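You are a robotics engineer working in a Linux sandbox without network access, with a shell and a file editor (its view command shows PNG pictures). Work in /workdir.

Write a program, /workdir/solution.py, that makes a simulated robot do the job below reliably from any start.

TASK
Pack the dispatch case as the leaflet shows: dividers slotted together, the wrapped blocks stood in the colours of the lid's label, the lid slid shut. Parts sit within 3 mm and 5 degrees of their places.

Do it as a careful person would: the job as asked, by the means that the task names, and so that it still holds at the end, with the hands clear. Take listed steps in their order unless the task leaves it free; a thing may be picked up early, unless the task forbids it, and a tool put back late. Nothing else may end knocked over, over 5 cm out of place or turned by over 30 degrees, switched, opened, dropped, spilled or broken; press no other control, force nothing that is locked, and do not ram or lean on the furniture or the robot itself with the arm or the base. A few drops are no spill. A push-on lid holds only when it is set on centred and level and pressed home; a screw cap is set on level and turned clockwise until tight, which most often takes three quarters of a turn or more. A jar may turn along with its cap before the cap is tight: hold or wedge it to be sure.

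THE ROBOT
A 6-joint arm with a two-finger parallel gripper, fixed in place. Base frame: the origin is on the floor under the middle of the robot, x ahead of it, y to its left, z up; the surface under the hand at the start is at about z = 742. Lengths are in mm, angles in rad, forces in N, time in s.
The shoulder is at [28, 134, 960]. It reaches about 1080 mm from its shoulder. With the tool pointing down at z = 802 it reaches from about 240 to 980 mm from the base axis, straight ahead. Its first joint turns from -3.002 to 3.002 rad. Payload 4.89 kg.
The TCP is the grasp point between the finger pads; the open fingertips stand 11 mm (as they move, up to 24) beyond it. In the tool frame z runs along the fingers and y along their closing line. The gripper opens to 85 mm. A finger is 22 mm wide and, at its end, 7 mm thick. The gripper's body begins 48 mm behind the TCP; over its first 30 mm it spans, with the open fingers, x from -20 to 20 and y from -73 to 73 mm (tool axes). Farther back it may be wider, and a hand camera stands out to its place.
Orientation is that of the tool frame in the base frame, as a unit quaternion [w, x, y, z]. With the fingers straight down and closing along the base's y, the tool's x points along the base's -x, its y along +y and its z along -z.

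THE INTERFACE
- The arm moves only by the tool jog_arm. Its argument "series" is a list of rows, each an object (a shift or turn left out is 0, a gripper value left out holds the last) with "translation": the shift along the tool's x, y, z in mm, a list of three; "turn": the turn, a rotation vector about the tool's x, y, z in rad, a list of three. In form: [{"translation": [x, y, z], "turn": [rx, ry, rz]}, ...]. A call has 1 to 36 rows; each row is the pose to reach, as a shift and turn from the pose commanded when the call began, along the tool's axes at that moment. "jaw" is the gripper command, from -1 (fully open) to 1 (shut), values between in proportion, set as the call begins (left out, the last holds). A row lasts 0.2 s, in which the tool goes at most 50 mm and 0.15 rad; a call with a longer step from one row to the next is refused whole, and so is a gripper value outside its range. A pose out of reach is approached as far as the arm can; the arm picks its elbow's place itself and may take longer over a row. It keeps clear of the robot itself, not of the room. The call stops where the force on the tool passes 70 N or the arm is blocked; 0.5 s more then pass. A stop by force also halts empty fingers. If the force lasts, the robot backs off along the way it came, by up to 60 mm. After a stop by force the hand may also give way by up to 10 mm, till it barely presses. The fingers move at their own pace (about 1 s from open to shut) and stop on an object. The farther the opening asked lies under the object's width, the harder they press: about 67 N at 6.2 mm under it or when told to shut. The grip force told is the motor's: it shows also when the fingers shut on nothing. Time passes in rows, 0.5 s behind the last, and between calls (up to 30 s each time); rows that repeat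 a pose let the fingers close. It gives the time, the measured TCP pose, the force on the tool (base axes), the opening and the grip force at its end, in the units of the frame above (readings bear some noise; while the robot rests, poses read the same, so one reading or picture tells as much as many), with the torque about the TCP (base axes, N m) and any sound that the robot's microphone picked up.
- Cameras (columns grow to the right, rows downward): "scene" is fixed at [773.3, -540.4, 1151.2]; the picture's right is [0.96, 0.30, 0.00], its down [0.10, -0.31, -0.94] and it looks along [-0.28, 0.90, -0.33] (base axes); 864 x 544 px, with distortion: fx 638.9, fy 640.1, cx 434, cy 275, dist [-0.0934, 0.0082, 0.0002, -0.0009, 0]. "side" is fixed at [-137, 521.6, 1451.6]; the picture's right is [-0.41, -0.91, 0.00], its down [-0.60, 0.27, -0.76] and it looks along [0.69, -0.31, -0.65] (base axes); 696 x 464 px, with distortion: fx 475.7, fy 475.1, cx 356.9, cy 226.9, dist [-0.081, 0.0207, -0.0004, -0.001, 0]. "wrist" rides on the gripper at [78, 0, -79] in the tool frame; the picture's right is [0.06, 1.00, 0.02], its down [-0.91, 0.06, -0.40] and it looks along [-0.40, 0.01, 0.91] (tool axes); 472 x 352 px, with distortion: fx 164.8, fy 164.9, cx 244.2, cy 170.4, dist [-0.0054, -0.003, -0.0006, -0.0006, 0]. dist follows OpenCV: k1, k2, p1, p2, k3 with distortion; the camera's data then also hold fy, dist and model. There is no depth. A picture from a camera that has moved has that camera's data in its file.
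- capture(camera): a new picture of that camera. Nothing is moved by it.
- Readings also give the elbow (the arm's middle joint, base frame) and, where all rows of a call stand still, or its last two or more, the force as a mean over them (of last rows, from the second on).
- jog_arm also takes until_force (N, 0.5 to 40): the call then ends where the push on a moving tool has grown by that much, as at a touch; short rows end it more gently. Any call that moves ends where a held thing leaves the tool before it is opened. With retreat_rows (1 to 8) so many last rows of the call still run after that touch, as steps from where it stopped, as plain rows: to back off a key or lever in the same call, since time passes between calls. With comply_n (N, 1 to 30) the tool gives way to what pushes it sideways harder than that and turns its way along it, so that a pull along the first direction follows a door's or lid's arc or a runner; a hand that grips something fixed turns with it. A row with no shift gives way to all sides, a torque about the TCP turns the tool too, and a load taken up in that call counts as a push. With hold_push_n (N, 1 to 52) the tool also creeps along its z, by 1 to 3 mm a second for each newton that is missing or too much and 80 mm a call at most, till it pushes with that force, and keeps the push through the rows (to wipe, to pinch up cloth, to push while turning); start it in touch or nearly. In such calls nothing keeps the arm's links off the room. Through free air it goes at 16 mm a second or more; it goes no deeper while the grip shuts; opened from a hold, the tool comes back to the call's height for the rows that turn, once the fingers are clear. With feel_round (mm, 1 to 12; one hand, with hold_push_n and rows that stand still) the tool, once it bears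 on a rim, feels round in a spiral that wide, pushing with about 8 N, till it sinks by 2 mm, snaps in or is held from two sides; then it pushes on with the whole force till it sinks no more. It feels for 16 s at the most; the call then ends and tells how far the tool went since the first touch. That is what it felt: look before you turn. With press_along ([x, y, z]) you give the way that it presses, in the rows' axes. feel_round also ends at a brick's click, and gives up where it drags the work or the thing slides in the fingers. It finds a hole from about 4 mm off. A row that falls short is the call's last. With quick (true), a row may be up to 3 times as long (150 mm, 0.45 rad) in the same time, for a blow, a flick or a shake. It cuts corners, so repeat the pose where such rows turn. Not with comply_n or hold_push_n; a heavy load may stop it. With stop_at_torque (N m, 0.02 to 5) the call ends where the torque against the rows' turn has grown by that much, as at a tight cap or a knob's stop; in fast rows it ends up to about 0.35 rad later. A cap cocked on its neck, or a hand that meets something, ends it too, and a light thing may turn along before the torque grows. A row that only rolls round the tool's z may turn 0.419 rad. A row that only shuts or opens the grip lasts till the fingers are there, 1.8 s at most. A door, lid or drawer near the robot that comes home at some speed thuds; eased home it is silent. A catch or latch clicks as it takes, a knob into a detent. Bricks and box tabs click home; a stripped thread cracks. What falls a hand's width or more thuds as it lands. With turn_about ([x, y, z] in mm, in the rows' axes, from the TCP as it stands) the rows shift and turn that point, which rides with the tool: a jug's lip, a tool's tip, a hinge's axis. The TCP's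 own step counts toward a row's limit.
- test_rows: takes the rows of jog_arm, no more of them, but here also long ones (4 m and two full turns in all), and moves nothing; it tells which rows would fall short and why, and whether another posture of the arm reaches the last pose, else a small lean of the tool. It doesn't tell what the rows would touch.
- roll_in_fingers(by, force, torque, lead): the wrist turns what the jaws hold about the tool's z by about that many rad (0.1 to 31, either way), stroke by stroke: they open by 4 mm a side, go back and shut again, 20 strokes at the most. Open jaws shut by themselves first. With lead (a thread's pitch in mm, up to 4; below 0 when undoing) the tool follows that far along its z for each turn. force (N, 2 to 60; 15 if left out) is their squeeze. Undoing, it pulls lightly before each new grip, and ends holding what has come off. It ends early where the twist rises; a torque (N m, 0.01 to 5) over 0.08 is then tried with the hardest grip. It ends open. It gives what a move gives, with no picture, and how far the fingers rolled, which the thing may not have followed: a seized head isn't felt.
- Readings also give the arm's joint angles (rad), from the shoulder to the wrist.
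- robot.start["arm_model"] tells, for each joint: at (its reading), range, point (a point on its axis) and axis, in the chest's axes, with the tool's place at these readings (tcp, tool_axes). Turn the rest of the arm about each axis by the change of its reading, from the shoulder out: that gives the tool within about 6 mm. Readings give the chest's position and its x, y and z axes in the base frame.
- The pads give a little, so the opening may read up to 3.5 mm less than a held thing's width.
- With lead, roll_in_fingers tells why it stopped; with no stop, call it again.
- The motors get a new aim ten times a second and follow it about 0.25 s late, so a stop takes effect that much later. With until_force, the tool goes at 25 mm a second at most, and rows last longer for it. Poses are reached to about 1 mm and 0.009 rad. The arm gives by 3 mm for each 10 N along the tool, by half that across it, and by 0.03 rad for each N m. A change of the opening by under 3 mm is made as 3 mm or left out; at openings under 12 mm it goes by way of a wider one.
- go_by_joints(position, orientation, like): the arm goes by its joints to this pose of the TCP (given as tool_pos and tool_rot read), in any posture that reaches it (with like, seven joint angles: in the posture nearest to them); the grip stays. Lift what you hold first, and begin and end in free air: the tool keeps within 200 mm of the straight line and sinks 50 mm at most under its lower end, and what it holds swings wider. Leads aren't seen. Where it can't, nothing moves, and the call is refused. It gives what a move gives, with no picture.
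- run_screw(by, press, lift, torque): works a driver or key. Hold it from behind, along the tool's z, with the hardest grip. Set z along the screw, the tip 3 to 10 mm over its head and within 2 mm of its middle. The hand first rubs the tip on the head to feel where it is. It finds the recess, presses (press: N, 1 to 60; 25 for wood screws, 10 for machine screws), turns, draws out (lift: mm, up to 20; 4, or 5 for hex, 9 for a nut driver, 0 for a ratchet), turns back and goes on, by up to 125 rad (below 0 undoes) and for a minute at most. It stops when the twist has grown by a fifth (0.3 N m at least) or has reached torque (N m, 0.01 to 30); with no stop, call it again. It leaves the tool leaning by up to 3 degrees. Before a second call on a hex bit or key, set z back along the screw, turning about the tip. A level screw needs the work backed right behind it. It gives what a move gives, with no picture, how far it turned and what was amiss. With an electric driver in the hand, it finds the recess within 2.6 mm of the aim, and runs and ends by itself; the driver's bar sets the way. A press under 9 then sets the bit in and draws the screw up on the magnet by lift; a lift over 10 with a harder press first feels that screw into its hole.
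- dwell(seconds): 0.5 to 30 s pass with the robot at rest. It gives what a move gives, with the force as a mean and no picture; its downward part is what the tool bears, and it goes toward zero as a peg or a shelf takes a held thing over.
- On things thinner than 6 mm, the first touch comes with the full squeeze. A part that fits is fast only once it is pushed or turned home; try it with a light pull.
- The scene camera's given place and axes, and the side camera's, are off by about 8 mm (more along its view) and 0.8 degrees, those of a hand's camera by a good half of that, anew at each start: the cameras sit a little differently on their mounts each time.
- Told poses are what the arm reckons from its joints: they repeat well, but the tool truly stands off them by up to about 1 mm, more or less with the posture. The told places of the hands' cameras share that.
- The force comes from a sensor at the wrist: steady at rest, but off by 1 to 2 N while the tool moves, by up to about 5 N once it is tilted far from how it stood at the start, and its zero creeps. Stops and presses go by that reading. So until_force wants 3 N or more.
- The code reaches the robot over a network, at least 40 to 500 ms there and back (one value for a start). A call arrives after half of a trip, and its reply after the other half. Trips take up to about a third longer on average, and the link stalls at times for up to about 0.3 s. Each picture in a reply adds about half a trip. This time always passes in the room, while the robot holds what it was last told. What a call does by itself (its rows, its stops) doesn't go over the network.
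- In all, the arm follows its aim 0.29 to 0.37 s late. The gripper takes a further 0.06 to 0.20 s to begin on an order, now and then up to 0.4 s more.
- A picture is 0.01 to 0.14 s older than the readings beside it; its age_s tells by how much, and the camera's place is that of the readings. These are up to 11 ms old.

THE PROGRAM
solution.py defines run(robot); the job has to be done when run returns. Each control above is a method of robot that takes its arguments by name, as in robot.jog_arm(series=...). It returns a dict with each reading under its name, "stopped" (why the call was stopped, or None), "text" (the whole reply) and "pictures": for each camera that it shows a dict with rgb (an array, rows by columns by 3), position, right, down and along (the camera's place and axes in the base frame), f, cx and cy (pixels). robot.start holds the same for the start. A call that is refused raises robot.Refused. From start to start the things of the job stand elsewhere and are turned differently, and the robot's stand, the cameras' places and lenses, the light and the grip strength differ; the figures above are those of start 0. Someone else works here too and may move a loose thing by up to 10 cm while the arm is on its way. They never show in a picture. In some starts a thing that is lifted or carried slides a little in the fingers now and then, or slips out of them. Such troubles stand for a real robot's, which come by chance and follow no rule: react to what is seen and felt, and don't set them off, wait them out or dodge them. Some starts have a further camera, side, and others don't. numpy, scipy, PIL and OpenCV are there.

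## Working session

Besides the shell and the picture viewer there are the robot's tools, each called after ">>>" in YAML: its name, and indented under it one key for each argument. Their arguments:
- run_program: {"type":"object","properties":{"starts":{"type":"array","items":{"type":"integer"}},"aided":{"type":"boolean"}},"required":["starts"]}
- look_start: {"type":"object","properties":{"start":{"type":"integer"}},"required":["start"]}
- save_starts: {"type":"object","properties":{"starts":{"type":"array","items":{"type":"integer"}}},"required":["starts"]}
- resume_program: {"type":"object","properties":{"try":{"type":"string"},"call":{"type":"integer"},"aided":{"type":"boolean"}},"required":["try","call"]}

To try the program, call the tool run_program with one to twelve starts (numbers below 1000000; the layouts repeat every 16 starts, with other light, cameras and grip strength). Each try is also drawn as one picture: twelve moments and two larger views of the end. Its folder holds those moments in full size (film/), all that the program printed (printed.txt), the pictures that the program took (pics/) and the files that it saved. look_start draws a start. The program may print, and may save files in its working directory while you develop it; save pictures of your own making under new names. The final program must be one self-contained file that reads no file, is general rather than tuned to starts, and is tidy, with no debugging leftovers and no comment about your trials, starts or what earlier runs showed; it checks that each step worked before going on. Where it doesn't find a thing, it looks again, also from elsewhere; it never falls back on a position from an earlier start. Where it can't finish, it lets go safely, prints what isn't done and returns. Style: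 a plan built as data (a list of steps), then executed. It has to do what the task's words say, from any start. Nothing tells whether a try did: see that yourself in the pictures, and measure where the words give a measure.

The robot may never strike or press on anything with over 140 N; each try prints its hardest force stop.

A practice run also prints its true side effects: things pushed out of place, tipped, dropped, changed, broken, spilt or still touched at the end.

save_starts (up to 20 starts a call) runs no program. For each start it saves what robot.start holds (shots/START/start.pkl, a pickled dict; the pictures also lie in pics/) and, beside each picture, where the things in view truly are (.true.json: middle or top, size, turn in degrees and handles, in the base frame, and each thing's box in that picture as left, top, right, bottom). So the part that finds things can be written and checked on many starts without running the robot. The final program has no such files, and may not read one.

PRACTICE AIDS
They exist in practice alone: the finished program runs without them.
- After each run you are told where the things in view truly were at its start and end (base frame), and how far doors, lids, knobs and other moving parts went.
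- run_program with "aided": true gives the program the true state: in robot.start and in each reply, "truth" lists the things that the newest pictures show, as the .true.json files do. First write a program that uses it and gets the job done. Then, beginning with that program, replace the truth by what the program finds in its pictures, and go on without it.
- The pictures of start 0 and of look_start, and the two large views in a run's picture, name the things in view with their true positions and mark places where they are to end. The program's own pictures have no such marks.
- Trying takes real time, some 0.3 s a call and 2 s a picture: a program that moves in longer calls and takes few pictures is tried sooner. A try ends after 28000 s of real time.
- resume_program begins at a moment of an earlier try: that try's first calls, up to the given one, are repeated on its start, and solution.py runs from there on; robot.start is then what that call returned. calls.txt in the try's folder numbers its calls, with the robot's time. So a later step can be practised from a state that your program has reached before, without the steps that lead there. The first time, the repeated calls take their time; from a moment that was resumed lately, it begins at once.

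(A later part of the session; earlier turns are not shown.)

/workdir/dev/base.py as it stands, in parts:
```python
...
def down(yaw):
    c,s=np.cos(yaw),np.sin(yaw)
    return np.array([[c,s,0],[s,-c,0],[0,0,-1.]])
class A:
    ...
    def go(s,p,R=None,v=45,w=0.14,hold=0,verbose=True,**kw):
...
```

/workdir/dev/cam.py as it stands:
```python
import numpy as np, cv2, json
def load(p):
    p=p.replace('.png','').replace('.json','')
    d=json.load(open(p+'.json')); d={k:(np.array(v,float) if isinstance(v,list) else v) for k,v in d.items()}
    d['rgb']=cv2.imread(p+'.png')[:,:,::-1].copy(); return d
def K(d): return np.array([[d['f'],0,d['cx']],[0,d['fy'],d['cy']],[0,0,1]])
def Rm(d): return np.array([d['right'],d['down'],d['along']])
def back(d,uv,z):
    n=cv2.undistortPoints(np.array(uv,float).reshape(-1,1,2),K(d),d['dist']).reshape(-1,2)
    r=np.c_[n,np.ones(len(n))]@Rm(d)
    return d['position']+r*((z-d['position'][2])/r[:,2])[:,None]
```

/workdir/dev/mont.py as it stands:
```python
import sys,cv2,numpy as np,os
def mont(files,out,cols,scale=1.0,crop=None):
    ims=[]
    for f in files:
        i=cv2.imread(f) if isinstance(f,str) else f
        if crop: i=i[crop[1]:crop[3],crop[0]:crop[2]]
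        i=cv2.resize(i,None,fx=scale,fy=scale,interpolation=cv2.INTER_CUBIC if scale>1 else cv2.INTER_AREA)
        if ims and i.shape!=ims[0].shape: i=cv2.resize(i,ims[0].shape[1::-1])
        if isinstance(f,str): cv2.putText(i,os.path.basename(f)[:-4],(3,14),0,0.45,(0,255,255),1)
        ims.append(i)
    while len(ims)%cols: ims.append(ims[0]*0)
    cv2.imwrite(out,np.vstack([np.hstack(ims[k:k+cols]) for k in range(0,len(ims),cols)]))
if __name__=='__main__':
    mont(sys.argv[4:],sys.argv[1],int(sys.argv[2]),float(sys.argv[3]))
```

View /workdir/dev/a.png

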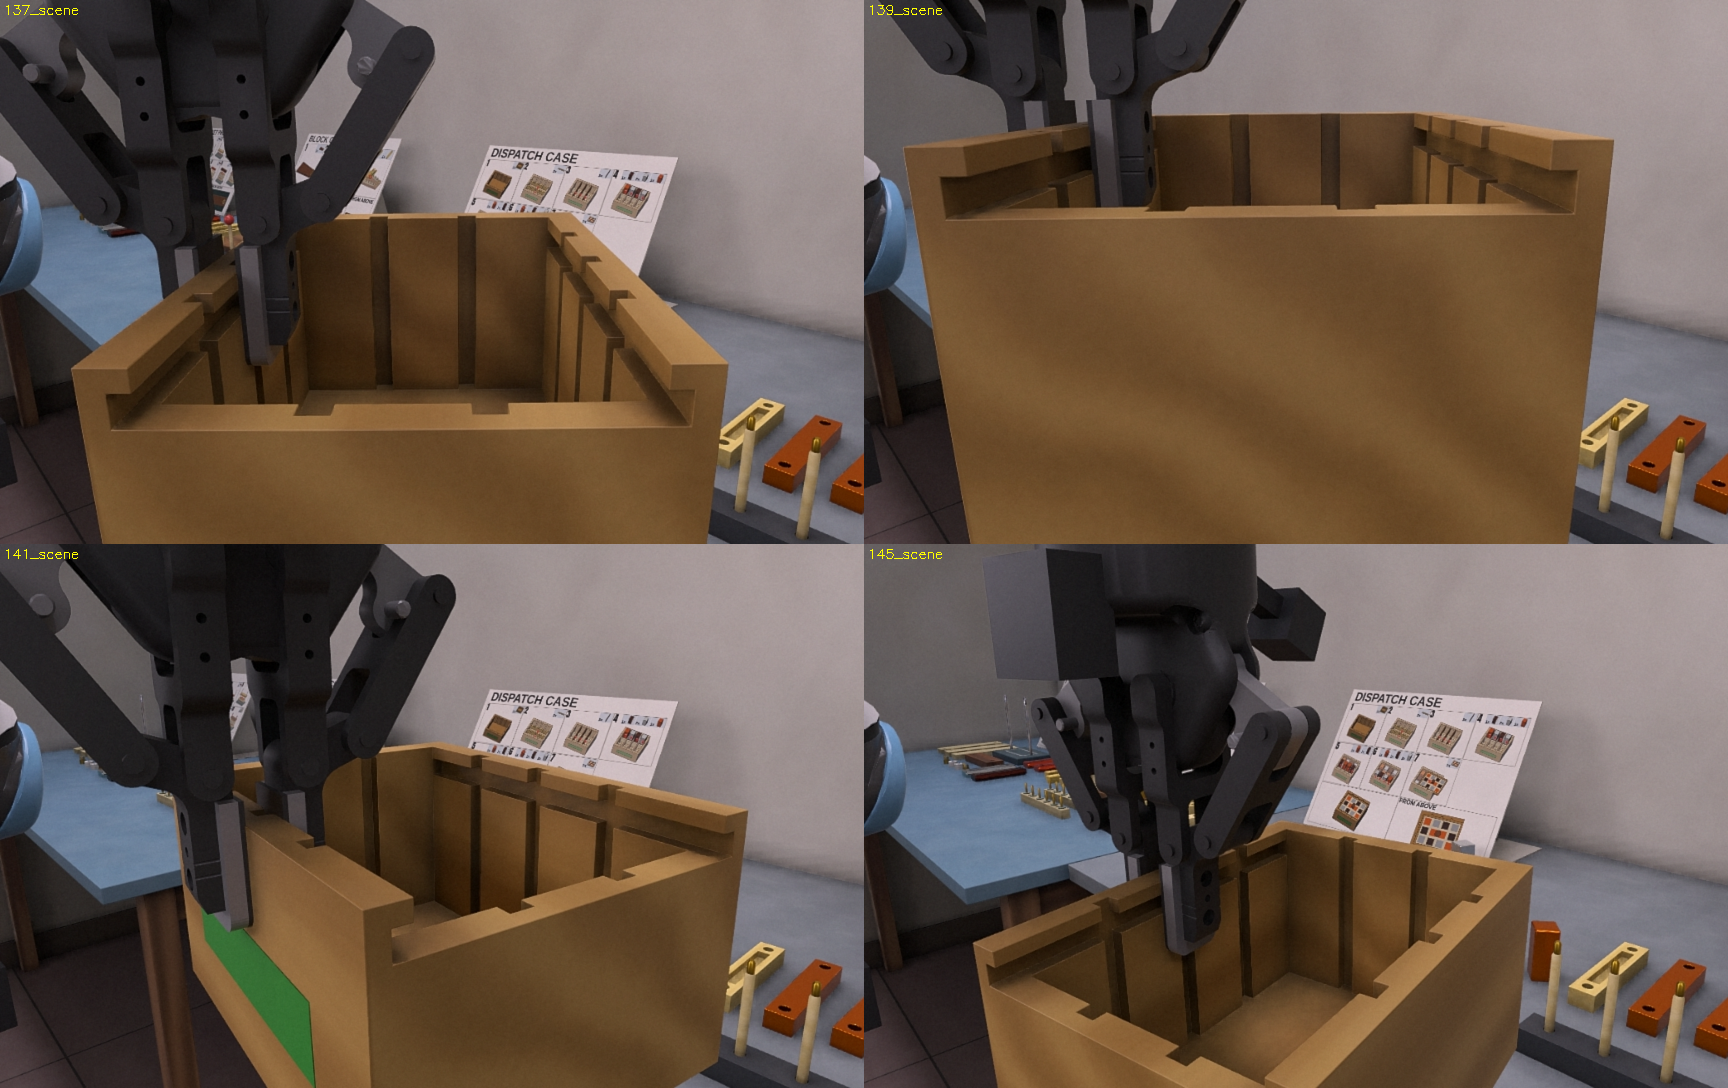

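View /workdir/dev/b.png

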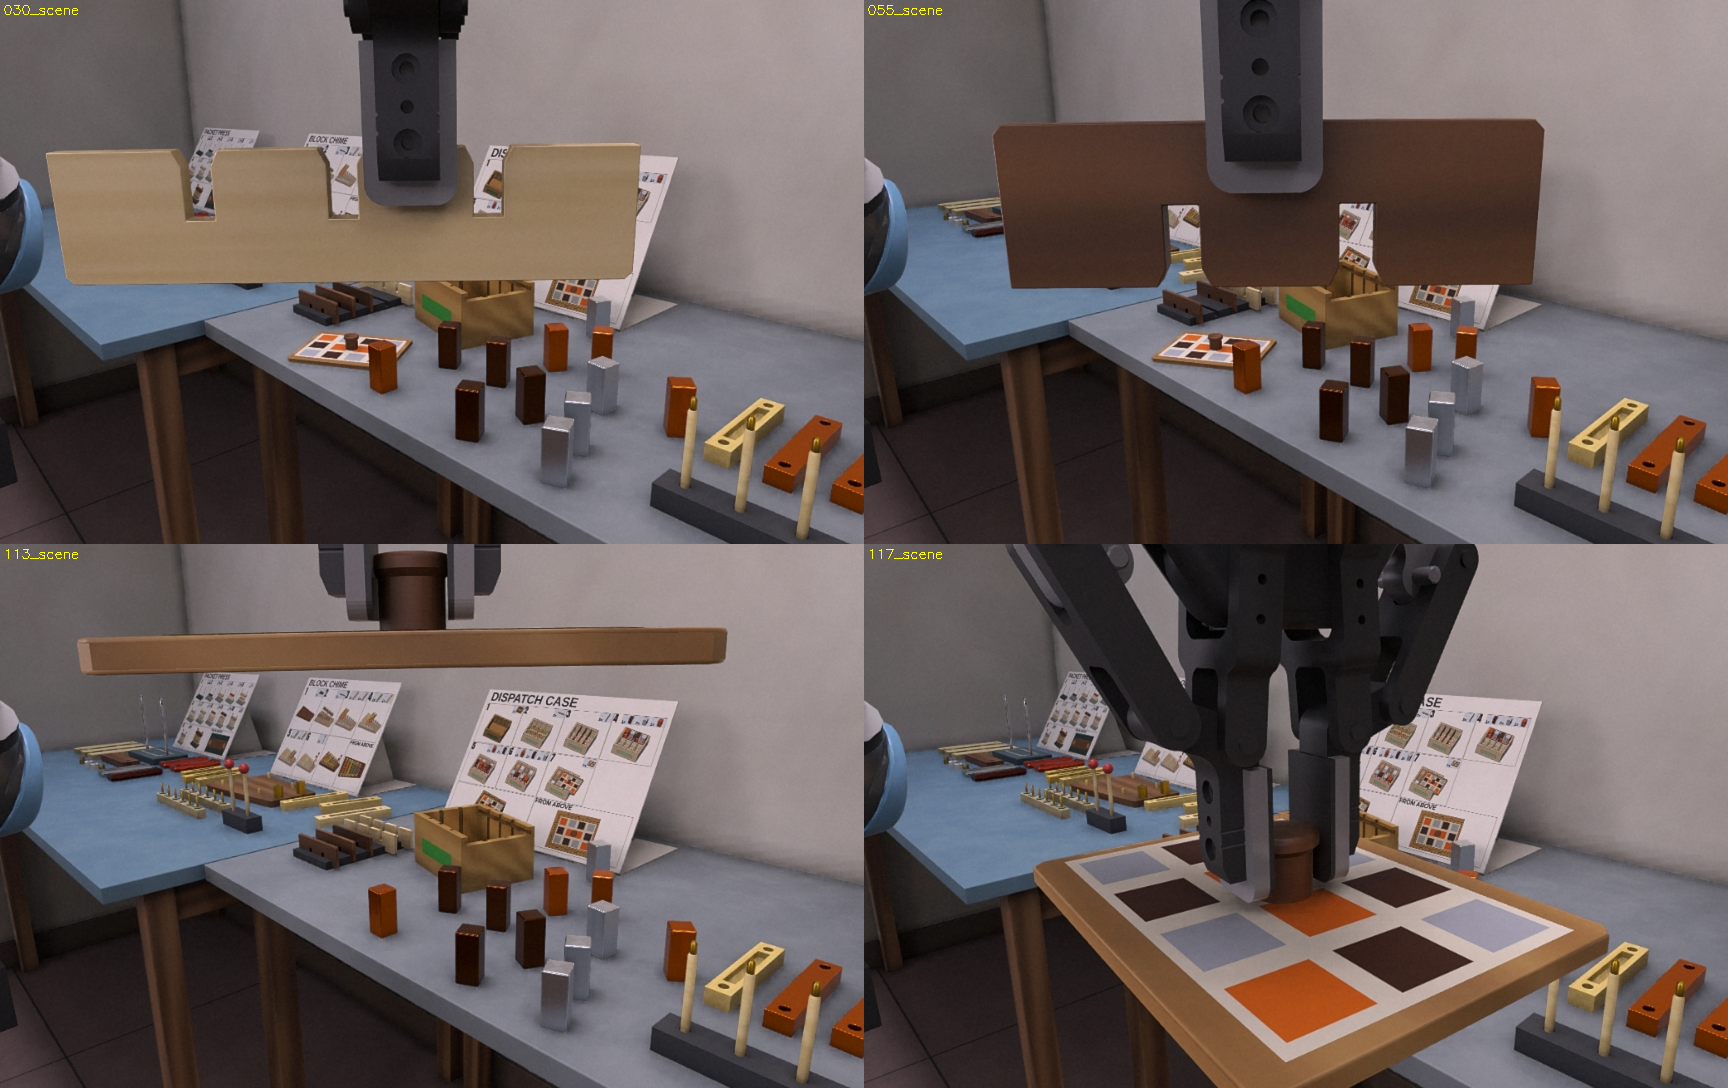

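View /workdir/dev/c.png

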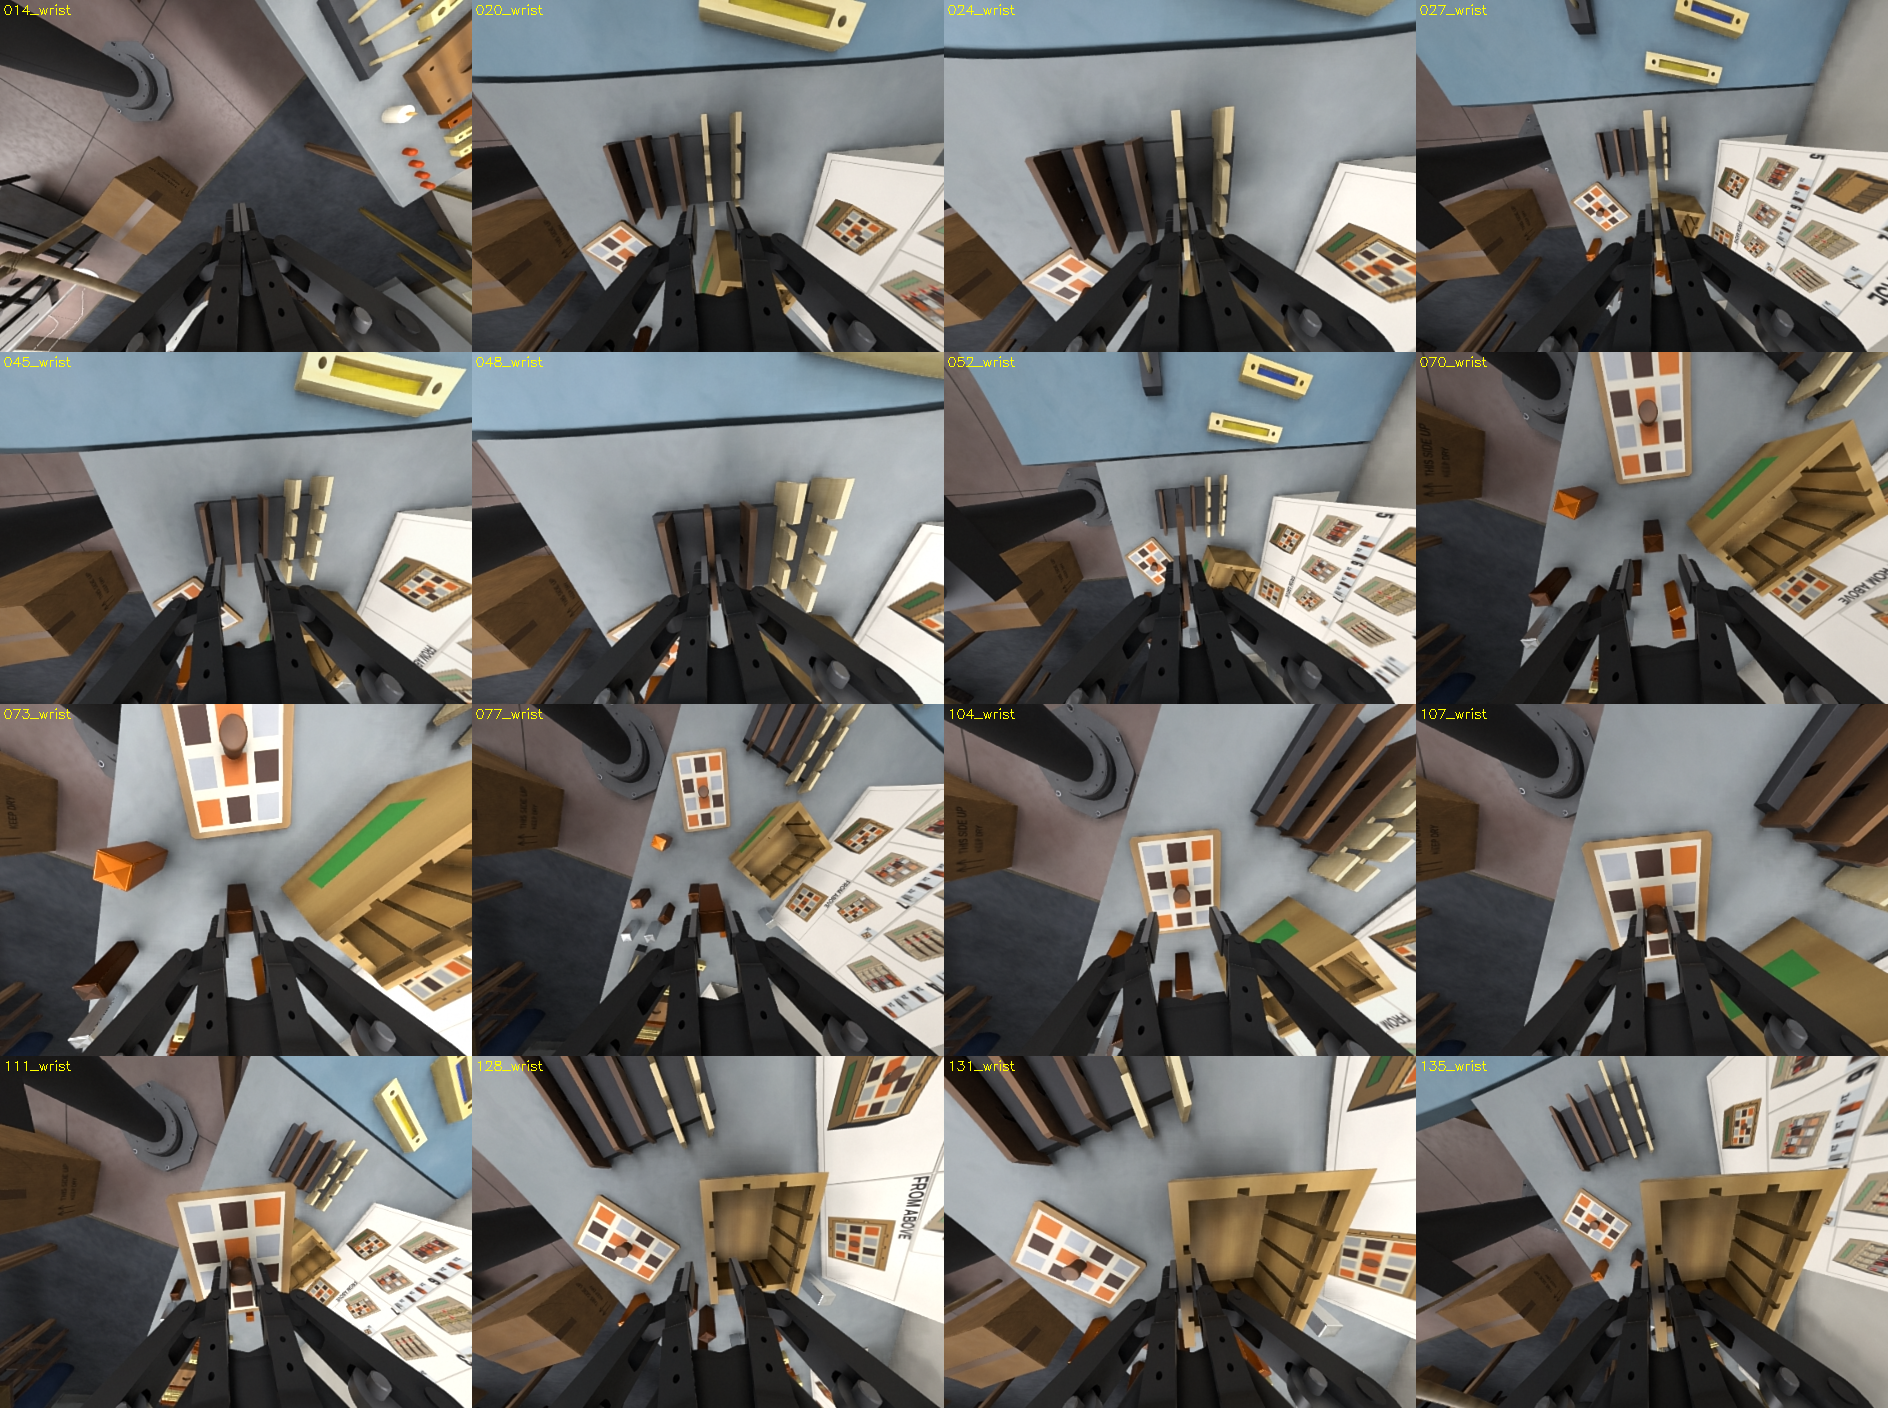

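```bash
cd /workdir; cat > dev/meas.py <<'E'
from cam import *
from scipy.spatial.transform import Rotation as Rot
from scipy.optimize import least_squares
from scipy.ndimage import map_coordinates
np.set_printoptions(precision=2,suppress=True,linewidth=200)
P='/workdir/runs/004_start9/pics/'
def proj(d,pose,X):
    return cv2.projectPoints(np.array(X,float).reshape(-1,3),pose[:3],pose[3:],K(d),d['dist'])[0].reshape(-1,2)
def fit(views,par,fixed=()):
    # views: (name, pts3(par), uv, segs(par))
    ds=[load(P+v[0]) for v in views]; poses=[]
    for d,v in zip(ds,views):
        ok,r,t=cv2.solvePnP(np.array(v[1](**par),float),np.array(v[2],float),K(d),d['dist'],flags=cv2.SOLVEPNP_SQPNP); poses.append(np.r_[r.ravel(),t.ravel()])
    names=[k for k in par if k not in fixed]
    x=np.r_[[par[k] for k in names],np.ravel(poses)]
    def pts(x,e=0):
        p=dict(par); p.update(zip(names,x)); out=[]
        for i,(d,v) in enumerate(zip(ds,views)):
            S=np.array(v[3](**p),float); t=np.linspace(.15,.85,12)[None,:,None]+e
            out.append(proj(d,x[len(names)+6*i:][:6],S[:,:1]*(1-t)+S[:,1:]*t))
        return out
    for rad in (5,3,2,2):
        U=pts(x);U2=pts(x,.01);M=[];N=[];W=[]
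        for d,u,u2 in zip(ds,U,U2):
            t=u2-u;t/=np.linalg.norm(t,axis=1)[:,None];n=t[:,::-1]*[1,-1]
            s=np.arange(-rad,rad+.01,.1);im=cv2.GaussianBlur(d['rgb'].astype(float),(0,0),.6)
            q=u[:,None]+n[:,None]*s[None,:,None]
            g=np.sqrt(sum(np.gradient(map_coordinates(im[...,c],[q[...,1],q[...,0]],order=3,mode='nearest'),.1,axis=1)**2 for c in range(3)))
            k=g.argmax(1);M.append(u+n*s[k][:,None]);N.append(n);W.append((g.max(1)>4)&(k>0)&(k<len(s)-1))
        f=lambda x:np.concatenate([((u-m)*n).sum(1)[w] for u,m,n,w in zip(pts(x),M,N,W)])
        r=least_squares(f,x,loss='cauchy',f_scale=.4);x=r.x
    print(dict(zip(names,np.round(x,2).tolist())),np.median(abs(r.fun)))
    return x
def c137(L,W,H,w,zl,zr,ry,gw,gd,pt,we,wf,fl):
    S=[]
    for s in (1,-1):
        S+=[[(L,s*W,H),(L,s*W,50)],[(L,s*W,H),(L,s*(W-w),H)],[(L,s*W,H),(25,s*W,H)],[(L,s*(W-w),H),(40,s*(W-w),H)],[(L,s*(W-w),zl),(L,s*ry,zl)],[(L,s*ry,zl),(L,s*ry,zr)],[(L,s*(W-w),zl),(40,s*(W-w),zl)]]
        for e in (1,-1): S+=[[(-L+wf,s*pt/2+e*gw/2,H),(-L+wf,s*pt/2+e*gw/2,55)],[(L-we,s*pt/2+e*gw/2,zr),(L-we+gd,s*pt/2+e*gw/2,zr)]]
        S+=[[(L-we+gd,s*pt/2-gw/2,zr),(L-we+gd,s*pt/2+gw/2,zr)],[(L-we,s*25,zr),(L-we,s*48,zr)]]
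    S+=[[(L,-ry,zr),(L,ry,zr)],[(-L,0,H),(-L,W,H)],[(-L,W,H),(0,W,H)]]
    return S
def c145(L,W,H,w,zl,zr,ry,gw,gd,pt,we,wf,fl):
    S=[[(-L,W,H),(L,W,H)],[(-L,W,H),(-L,W,10)],[(-L,-20,H),(-L,W,H)],[(-L+wf,25,H),(-L+wf,48,H)],[(-L+wf,-12,H),(-L+wf,12,H)],[(L,-W,H),(L,-W,50)],[(L,-W,H),(25,-W,H)],[(L,-ry,zr),(L,0,zr)],[(L-we,-48,zr),(L-we,-25,zr)],
       [(-L+wf,-45,fl),(-L+wf,-25,fl)],[(-L+wf,-W+w,fl),(-42,-W+w,fl)]]
    for a in (-pt,0,pt):
        S+=[[(a+5,W-w,H),(a+30,W-w,H)],[(a-gw/2,W-w,H),(a-gw/2,W-w+gd,H)],[(a+gw/2,W-w,H),(a+gw/2,W-w+gd,H)],[(a+gw/2,W-w+gd,H),(a-gw/2,W-w+gd,H)]]
    return S
def c141(L,W,H,w,zl,zr,ry,gw,gd,pt,we,wf,fl):
    return [[(L,W,H),(L,W,0)],[(L,W,0),(L,45,0)],[(L,-W,H),(L,-W,45)],[(L,-ry,zr),(L,ry,zr)],[(-L,W,H),(L,W,H)],[(-L,W,H),(-L,35,H)],[(L,-W,H),(25,-W,H)],[(-L,-W,0),(0,-W,0)],[(-L,-W,0),(-L,-W,30)]]
par=dict(L=77.5,W=60,H=81.4,w=10.3,zl=76.4,zr=69,ry=54.3,gw=7.4,gd=4.5,pt=35,we=10.3,wf=10.3,fl=8)
fit([('137_scene',lambda L,W,H,ry,zr,fl,**k:[(L,-W,H),(L,W,H),(-L,W,H),(L,-ry,zr),(L,ry,zr),(-67,49.5,fl)],[(72,369),(727,363),(568,212),(111,430),(692,425),(541,387)],c137),
     ('139_scene',lambda L,W,H,ry,zr,**k:[(L,-W,H),(L,W,H),(-L,W,H),(L,-ry,zr),(L,ry,zr)],[(40,147),(749,139),(569,112),(81,220),(710,213)],c137),
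     ('145_scene',lambda L,W,H,ry,zr,fl,**k:[(L,-W,H),(-L,W,H),(L,-ry,zr),(-L,W,0),(-67,-49.5,fl),(-L,-W,H)],[(109,399),(668,321),(128,436),(648,500),(424,429),(421,278)],c145),
     ('141_scene',lambda L,W,H,ry,zr,fl,**k:[(L,-W,H),(L,W,H),(-L,W,H),(L,W,0),(-L,-W,0)],[(363,367),(747,267),(438,199),(717,517),(193,427)],c141)],par,fixed=('W',))
def lid(L,W,px,py,cw,ox,lx,ly):
    S=[[(L,-W+5,0),(L,W-5,0)],[(-L+5,-W,0),(0,-W,0)],[(L-5,W,0),(20,W,0)],[(lx,-ly,0),(lx,ly,0)],[(-lx,-ly,0),(lx,-ly,0)],[(lx,ly,0),(20,ly,0)]]
    for i,j in ((1.5,-1),(1.5,0),(1.5,1),(.5,-1),(-.5,-1),(-1.5,-1)):
        x,y=i*px+ox,j*py;c=[(x-cw,y-cw,0),(x+cw,y-cw,0),(x+cw,y+cw,0),(x-cw,y+cw,0)]
        S+=[[c[k],c[k-1]] for k in range(4)]
    return S
fit([('117_scene',lambda lx,ly,**k:[(lx,-ly,0),(lx,ly,0),(-lx,-ly,0),(46,-30,0)],[(422,517),(709,386),(206,317),(437,456)],lid)],dict(L=72,W=53.3,px=31,py=31,cw=12.3,ox=0,lx=62,ly=46.5),fixed=('px','ox'))
d=load(P+'117_scene')
E
cd dev; python3 meas.py; python3 -c "
from cam import *
from mont import mont
P='/workdir/runs/004_start9/pics/'
def ortho(d,c,z,yaw,half,res):
    g=np.arange(-half,half,res);X,Y=np.meshgrid(g,-g);cs,sn=np.cos(yaw),np.sin(yaw)
    Pp=np.stack([c[0]+cs*X-sn*Y,c[1]+sn*X+cs*Y,X*0+z],-1).reshape(-1,3)
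    uv=cv2.projectPoints((Pp-d['position'])@Rm(d).T,np.zeros(3),np.zeros(3),K(d),d['dist'])[0].reshape(*X.shape,2).astype('f4')
    return cv2.remap(d['rgb'][...,::-1],uv[...,0],uv[...,1],cv2.INTER_CUBIC)
mont([ortho(load(P+n),(173,560),746.2,np.radians(25),100,.25) for n in ('104_wrist','128_wrist')],'a.png',2)
"
```

```text
{'L': 77.56, 'H': 81.22, 'w': 10.54, 'zl': 76.21, 'zr': 68.68, 'ry': 54.29, 'gw': 7.23, 'gd': 4.84, 'pt': 34.81, 'we': 10.65, 'wf': 10.84, 'fl': 7.83} 0.11626166847053046
{'L': 74.41, 'W': 52.03, 'py': 28.82, 'cw': 10.94, 'lx': 63.0, 'ly': 43.08} 0.1580205795142834
```

View /workdir/dev/a.png

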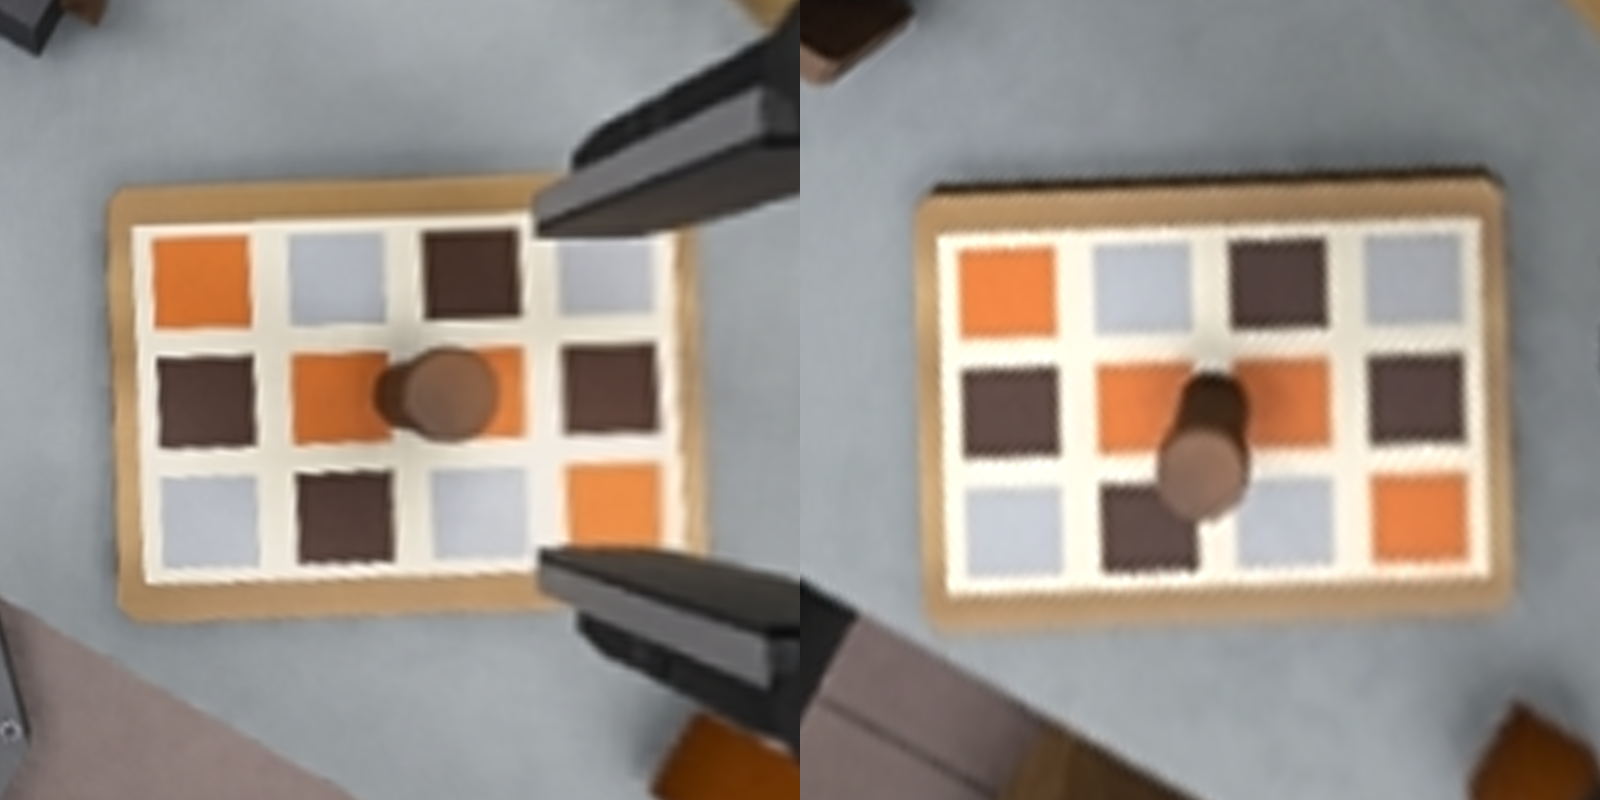

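>>> save_starts:
  starts: [16,22,25,32,38,54,1003,5006]

```text
shots/16: start.pkl, pics/000_scene.true.json, pics/000_wrist.true.json, pics/000_side.true.json
shots/22: start.pkl, pics/000_scene.true.json, pics/000_wrist.true.json, pics/000_side.true.json
shots/25: start.pkl, pics/000_scene.true.json, pics/000_wrist.true.json, pics/000_side.true.json
shots/32: start.pkl, pics/000_scene.true.json, pics/000_wrist.true.json, pics/000_side.true.json
shots/38: start.pkl, pics/000_scene.true.json, pics/000_wrist.true.json, pics/000_side.true.json
shots/54: start.pkl, pics/000_scene.true.json, pics/000_wrist.true.json, pics/000_side.true.json
shots/1003: start.pkl, pics/000_scene.true.json, pics/000_wrist.true.json, pics/000_side.true.json
shots/5006: start.pkl, pics/000_scene.true.json, pics/000_wrist.true.json, pics/000_side.true.json
```

```bash
cd /workdir; cat > /tmp/sum3.py <<'E'
import json,pickle,glob,numpy as np,os
from scipy.spatial.transform import Rotation as R
np.set_printoptions(precision=0,suppress=True,linewidth=200)
for s in sorted(map(int,os.listdir('shots')),key=lambda s:(s%16,s)):
    st=pickle.load(open(f'shots/{s}/start.pkl','rb'))
    T={}
    for c in ('scene','side','wrist'):
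        try: d=json.load(open(f'shots/{s}/pics/000_{c}.true.json'))
        except: continue
        for t in d['things']: T[(t['name'],tuple(t['centre']))]=t
    case=[T[k] for k in T if 'case' in k[0]][0]
    aims=[ (p['position']+p['along']*(800-p['position'][2])/p['along'][2])[:2] for n,p in st['pictures'].items() if n!='wrist']
    B=np.array([k[1][:2] for k in T if 'block' in k[0]]); D=[T[k] for k in T if 'long' in k[0]][0]
    y=np.radians(D['yaw']); u=np.array([np.cos(y),np.sin(y)]); n=np.array([-u[1],u[0]]); c=np.array(case['centre'][:2])
    if n@c<0: u,n=-u,-n
    b=(B-c)@np.c_[u,n]
    print(s,np.array(st['tool_pos']),case['centre'],case['yaw'],case['size'][0],*aims,st['pictures']['wrist']['f'],'case dist',round(n@c),'blocks',b.min(0),b.max(0),'maxr',np.linalg.norm(B,axis=1).max().round(),'mind',np.sort(np.linalg.norm(B[:,None]-B,axis=2),1)[:,1].min().round())
E
python3 /tmp/sum3.py
```

```text
0 [ 386.  216. 1053.] [572.0, 422.0, 782.0] -37.0 150.0 [475. 421.] [552. 212.] 164.8 case dist 696 blocks [  50. -248.] [368.  28.] maxr 835.0 mind 59.0
16 [ 595.  -65. 1039.] [572.0, 422.0, 782.0] -37.0 150.0 [442. 313.] [611. 321.] 156.9 case dist 696 blocks [  50. -248.] [368.  28.] maxr 835.0 mind 59.0
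32 [ 411.  241. 1057.] [572.0, 422.0, 782.0] -37.0 150.0 [390. 612.] [597. 219.] 200.4 case dist 696 blocks [  50. -248.] [368.  28.] maxr 835.0 mind 59.0
1 [ 152.  421. 1084.] [163.0, 667.0, 788.0] -173.0 149.0 [ 79. 584.] [302. 559.] 131.2 case dist 654 blocks [ 149. -246.] [390.  49.] maxr 885.0 mind 46.0
2 [ 455.  421. 1020.] [303.0, 761.0, 777.0] -12.0 154.0 [206. 719.] [291. 673.] 131.3 case dist 776 blocks [-158. -233.] [297. 101.] maxr 1007.0 mind 43.0
3 [ 552.  270. 1014.] [339.0, 756.0, 788.0] 22.0 159.0 [461. 664.] [371. 643.] 154.7 case dist 778 blocks [ 136. -220.] [402.  95.] maxr 1050.0 mind 58.0
4 [ 344.  460. 1039.] [239.0, 636.0, 786.0] 176.0 155.0 [192. 654.] [330. 615.] 188.6 case dist 648 blocks [  99. -215.] [368. 112.] maxr 905.0 mind 55.0
5 [ 486.  364. 1004.] [316.0, 716.0, 783.0] 18.0 151.0 [321. 609.] [455. 572.] 155.6 case dist 732 blocks [ 110. -195.] [424.  88.] maxr 1018.0 mind 59.0
6 [ -67.  432. 1111.] [277.0, 640.0, 787.0] 101.0 151.0 [140. 632.] [132. 630.] 126.8 case dist 635 blocks [-194. -244.] [298.  78.] maxr 908.0 mind 67.0
22 [ 461.  435. 1013.] [277.0, 640.0, 787.0] 101.0 151.0 [685. 705.] [301. 563.] 207.8 case dist 635 blocks [-194. -244.] [298.  78.] maxr 908.0 mind 67.0
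38 [ 386.  290. 1078.] [277.0, 640.0, 787.0] 101.0 151.0 [413. 614.] [245. 586.] 154.7 case dist 635 blocks [-194. -244.] [298.  78.] maxr 908.0 mind 67.0
54 [ 507.  286. 1015.] [277.0, 640.0, 787.0] 101.0 151.0 [376. 625.] [379. 580.] 157.4 case dist 635 blocks [-194. -244.] [298.  78.] maxr 908.0 mind 68.0
7 [ 311.  520. 1090.] [605.0, 406.0, 772.0] -66.0 151.0 [714. 331.] [549. 352.] 147.0 case dist 703 blocks [-147. -230.] [334. 100.] maxr 959.0 mind 50.0
8 [ 473.  358. 1021.] [575.0, 199.0, 776.0] -79.0 160.0 [554. 193.] [590. 156.] 216.5 case dist 582 blocks [ 148. -197.] [396. 111.] maxr 700.0 mind 49.0
9 [ 290.  339. 1037.] [227.0, 751.0, 782.0] -21.0 160.0 [ 98. 820.] [270. 638.] 130.5 case dist 768 blocks [  88. -247.] [391. 100.] maxr 927.0 mind 60.0
25 [ 294.  319. 1067.] [227.0, 751.0, 782.0] -21.0 160.0 [418. 696.] [220. 649.] 156.5 case dist 768 blocks [  88. -247.] [391. 100.] maxr 927.0 mind 60.0
10 [ 485.  266. 1013.] [291.0, 717.0, 779.0] -3.0 153.0 [677. 744.] [424. 728.] 127.4 case dist 736 blocks [ 192. -180.] [404. 110.] maxr 1046.0 mind 41.0
11 [ 544.  136. 1098.] [585.0, 320.0, 774.0] -44.0 151.0 [425. 397.] [490. 338.] 140.9 case dist 633 blocks [  79. -186.] [339.  54.] maxr 817.0 mind 61.0
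1003 [ 559.   40. 1007.] [585.0, 320.0, 774.0] -44.0 151.0 [445. 577.] [570. 186.] 170.3 case dist 633 blocks [  79. -186.] [339.  54.] maxr 817.0 mind 61.0
12 [ 550.  104. 1005.] [552.0, 420.0, 773.0] -31.0 153.0 [374. 404.] [570. 374.] 148.6 case dist 674 blocks [ -12. -244.] [304. 118.] maxr 895.0 mind 67.0
13 [ 343.  349. 1073.] [229.0, 773.0, 776.0] -1.0 153.0 [105. 701.] [259. 645.] 150.9 case dist 765 blocks [ 103. -198.] [373.  73.] maxr 1001.0 mind 46.0
14 [ 455. -155. 1050.] [615.0, 318.0, 791.0] 103.0 158.0 [568. 417.] [601. 213.] 160.0 case dist 673 blocks [ 115. -230.] [350. 190.] maxr 928.0 mind 55.0
5006 [ 390.  369. 1020.] [615.0, 318.0, 791.0] 103.0 158.0 [531. 464.] [560. 308.] 156.9 case dist 673 blocks [ 115. -230.] [350. 190.] maxr 928.0 mind 55.0
15 [ 434.  236. 1100.] [170.0, 782.0, 779.0] 16.0 149.0 [397. 619.] [361. 577.] 151.6 case dist 785 blocks [ 110. -166.] [409.  59.] maxr 979.0 mind 49.0
```

```bash
cd /workdir; cat dev/base.py > solution.py; cat >> solution.py <<'E'
def run(robot):
    a=A(robot); rad=np.radians
    T=robot.start['truth']
    case=[t for t in T if 'case' in t['name']][0]
    c=np.array(case['centre'][:2]); z0=case['foot_top_z'][0]; O=np.array([60,0.])
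    log=[]
    def cap(tag):
        o=robot.capture(camera='wrist'); log.append((tag,o['pictures']['wrist'],{k:v for k,v in a.o.items() if k not in('pictures','truth')}))
    U=lambda t:np.array([np.cos(t),np.sin(t)])
    def at(xy,z,rel,tilt=0,**k):
        az=np.arctan2(*(xy-O)[::-1])
        a.go([*xy,z],down(az+np.pi+rel)@Rot.from_rotvec([0,-tilt,0]).as_matrix(),hold=1,verbose=False,**k)
    S=robot.start['pictures']['scene']; aim=(S['position']+S['along']*(800-S['position'][2])/S['along'][2])[:2]
    az=np.arctan2(*(aim-O)[::-1])
    at(O+U(az)*480,742+300,0,0.2); cap('lookout')
    az=np.arctan2(*(c-O)[::-1]); r=np.linalg.norm(c-O)
    for d in (250,50,-130,-300,-470):
        at(O+U(az+d/r)*(r-80),742+190,0,0.15); cap('arc')
    for d,rel in ((-330,1.57),(-150,1.57),(-220,-1.57),(200,-1.57)):
        at(O+U(az+d/r)*(r-(0 if d<0 else 100)),742+190,rel); cap('arc2')
    l=O+U(az)*(r-130)
    for rel in (-2.3,-0.8,0.8,2.3):
        at(l,742+125,rel); cap('cal')
    at(l,742+125,0)
    def rel_of(xy,yaw,per):
        az=np.arctan2(*(xy-O)[::-1]); return (rad(yaw)-az-np.pi+per/2)%per-per/2
    at(c,z0+125,rel_of(c,case['yaw'],np.pi),jaw=1); cap('case')
    at(c,z0+125,rel_of(c,case['yaw']+90,np.pi),jaw=1); cap('case')
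    w=c-U(rad(case['yaw']))*(case['size'][0]/2-5)
    at(w,z0+125,rel_of(c,case['yaw']+90,np.pi))
    top=case['foot_top_z'][1]
    a.go([*w,top+34],verbose=False); print('top',top)
    a.go([*w,top+14],v=1,until_force=5)
    o=robot.dwell(seconds=0.5); print(o['text'])
    for k in range(3): a.go(a.cp+[0,0,-1],hold=2)
    at(w,z0+140,0,jaw=0)
    for name in ('long','short','silver','dark'):
        t=min([t for t in T if name in t['name']],key=lambda t:np.linalg.norm(t['centre'][:2])); p=np.array(t['centre'][:2])
        rel=rel_of(p,t['yaw'],np.pi if 'div' in t['name'] else np.pi/2)
        at(p,z0+140,rel); at(p,z0+115,rel); cap(name); at(p,z0+140,rel)
    pickle.dump((T,log),open('data.pkl','wb'))
E
```

```text
(no output)
```

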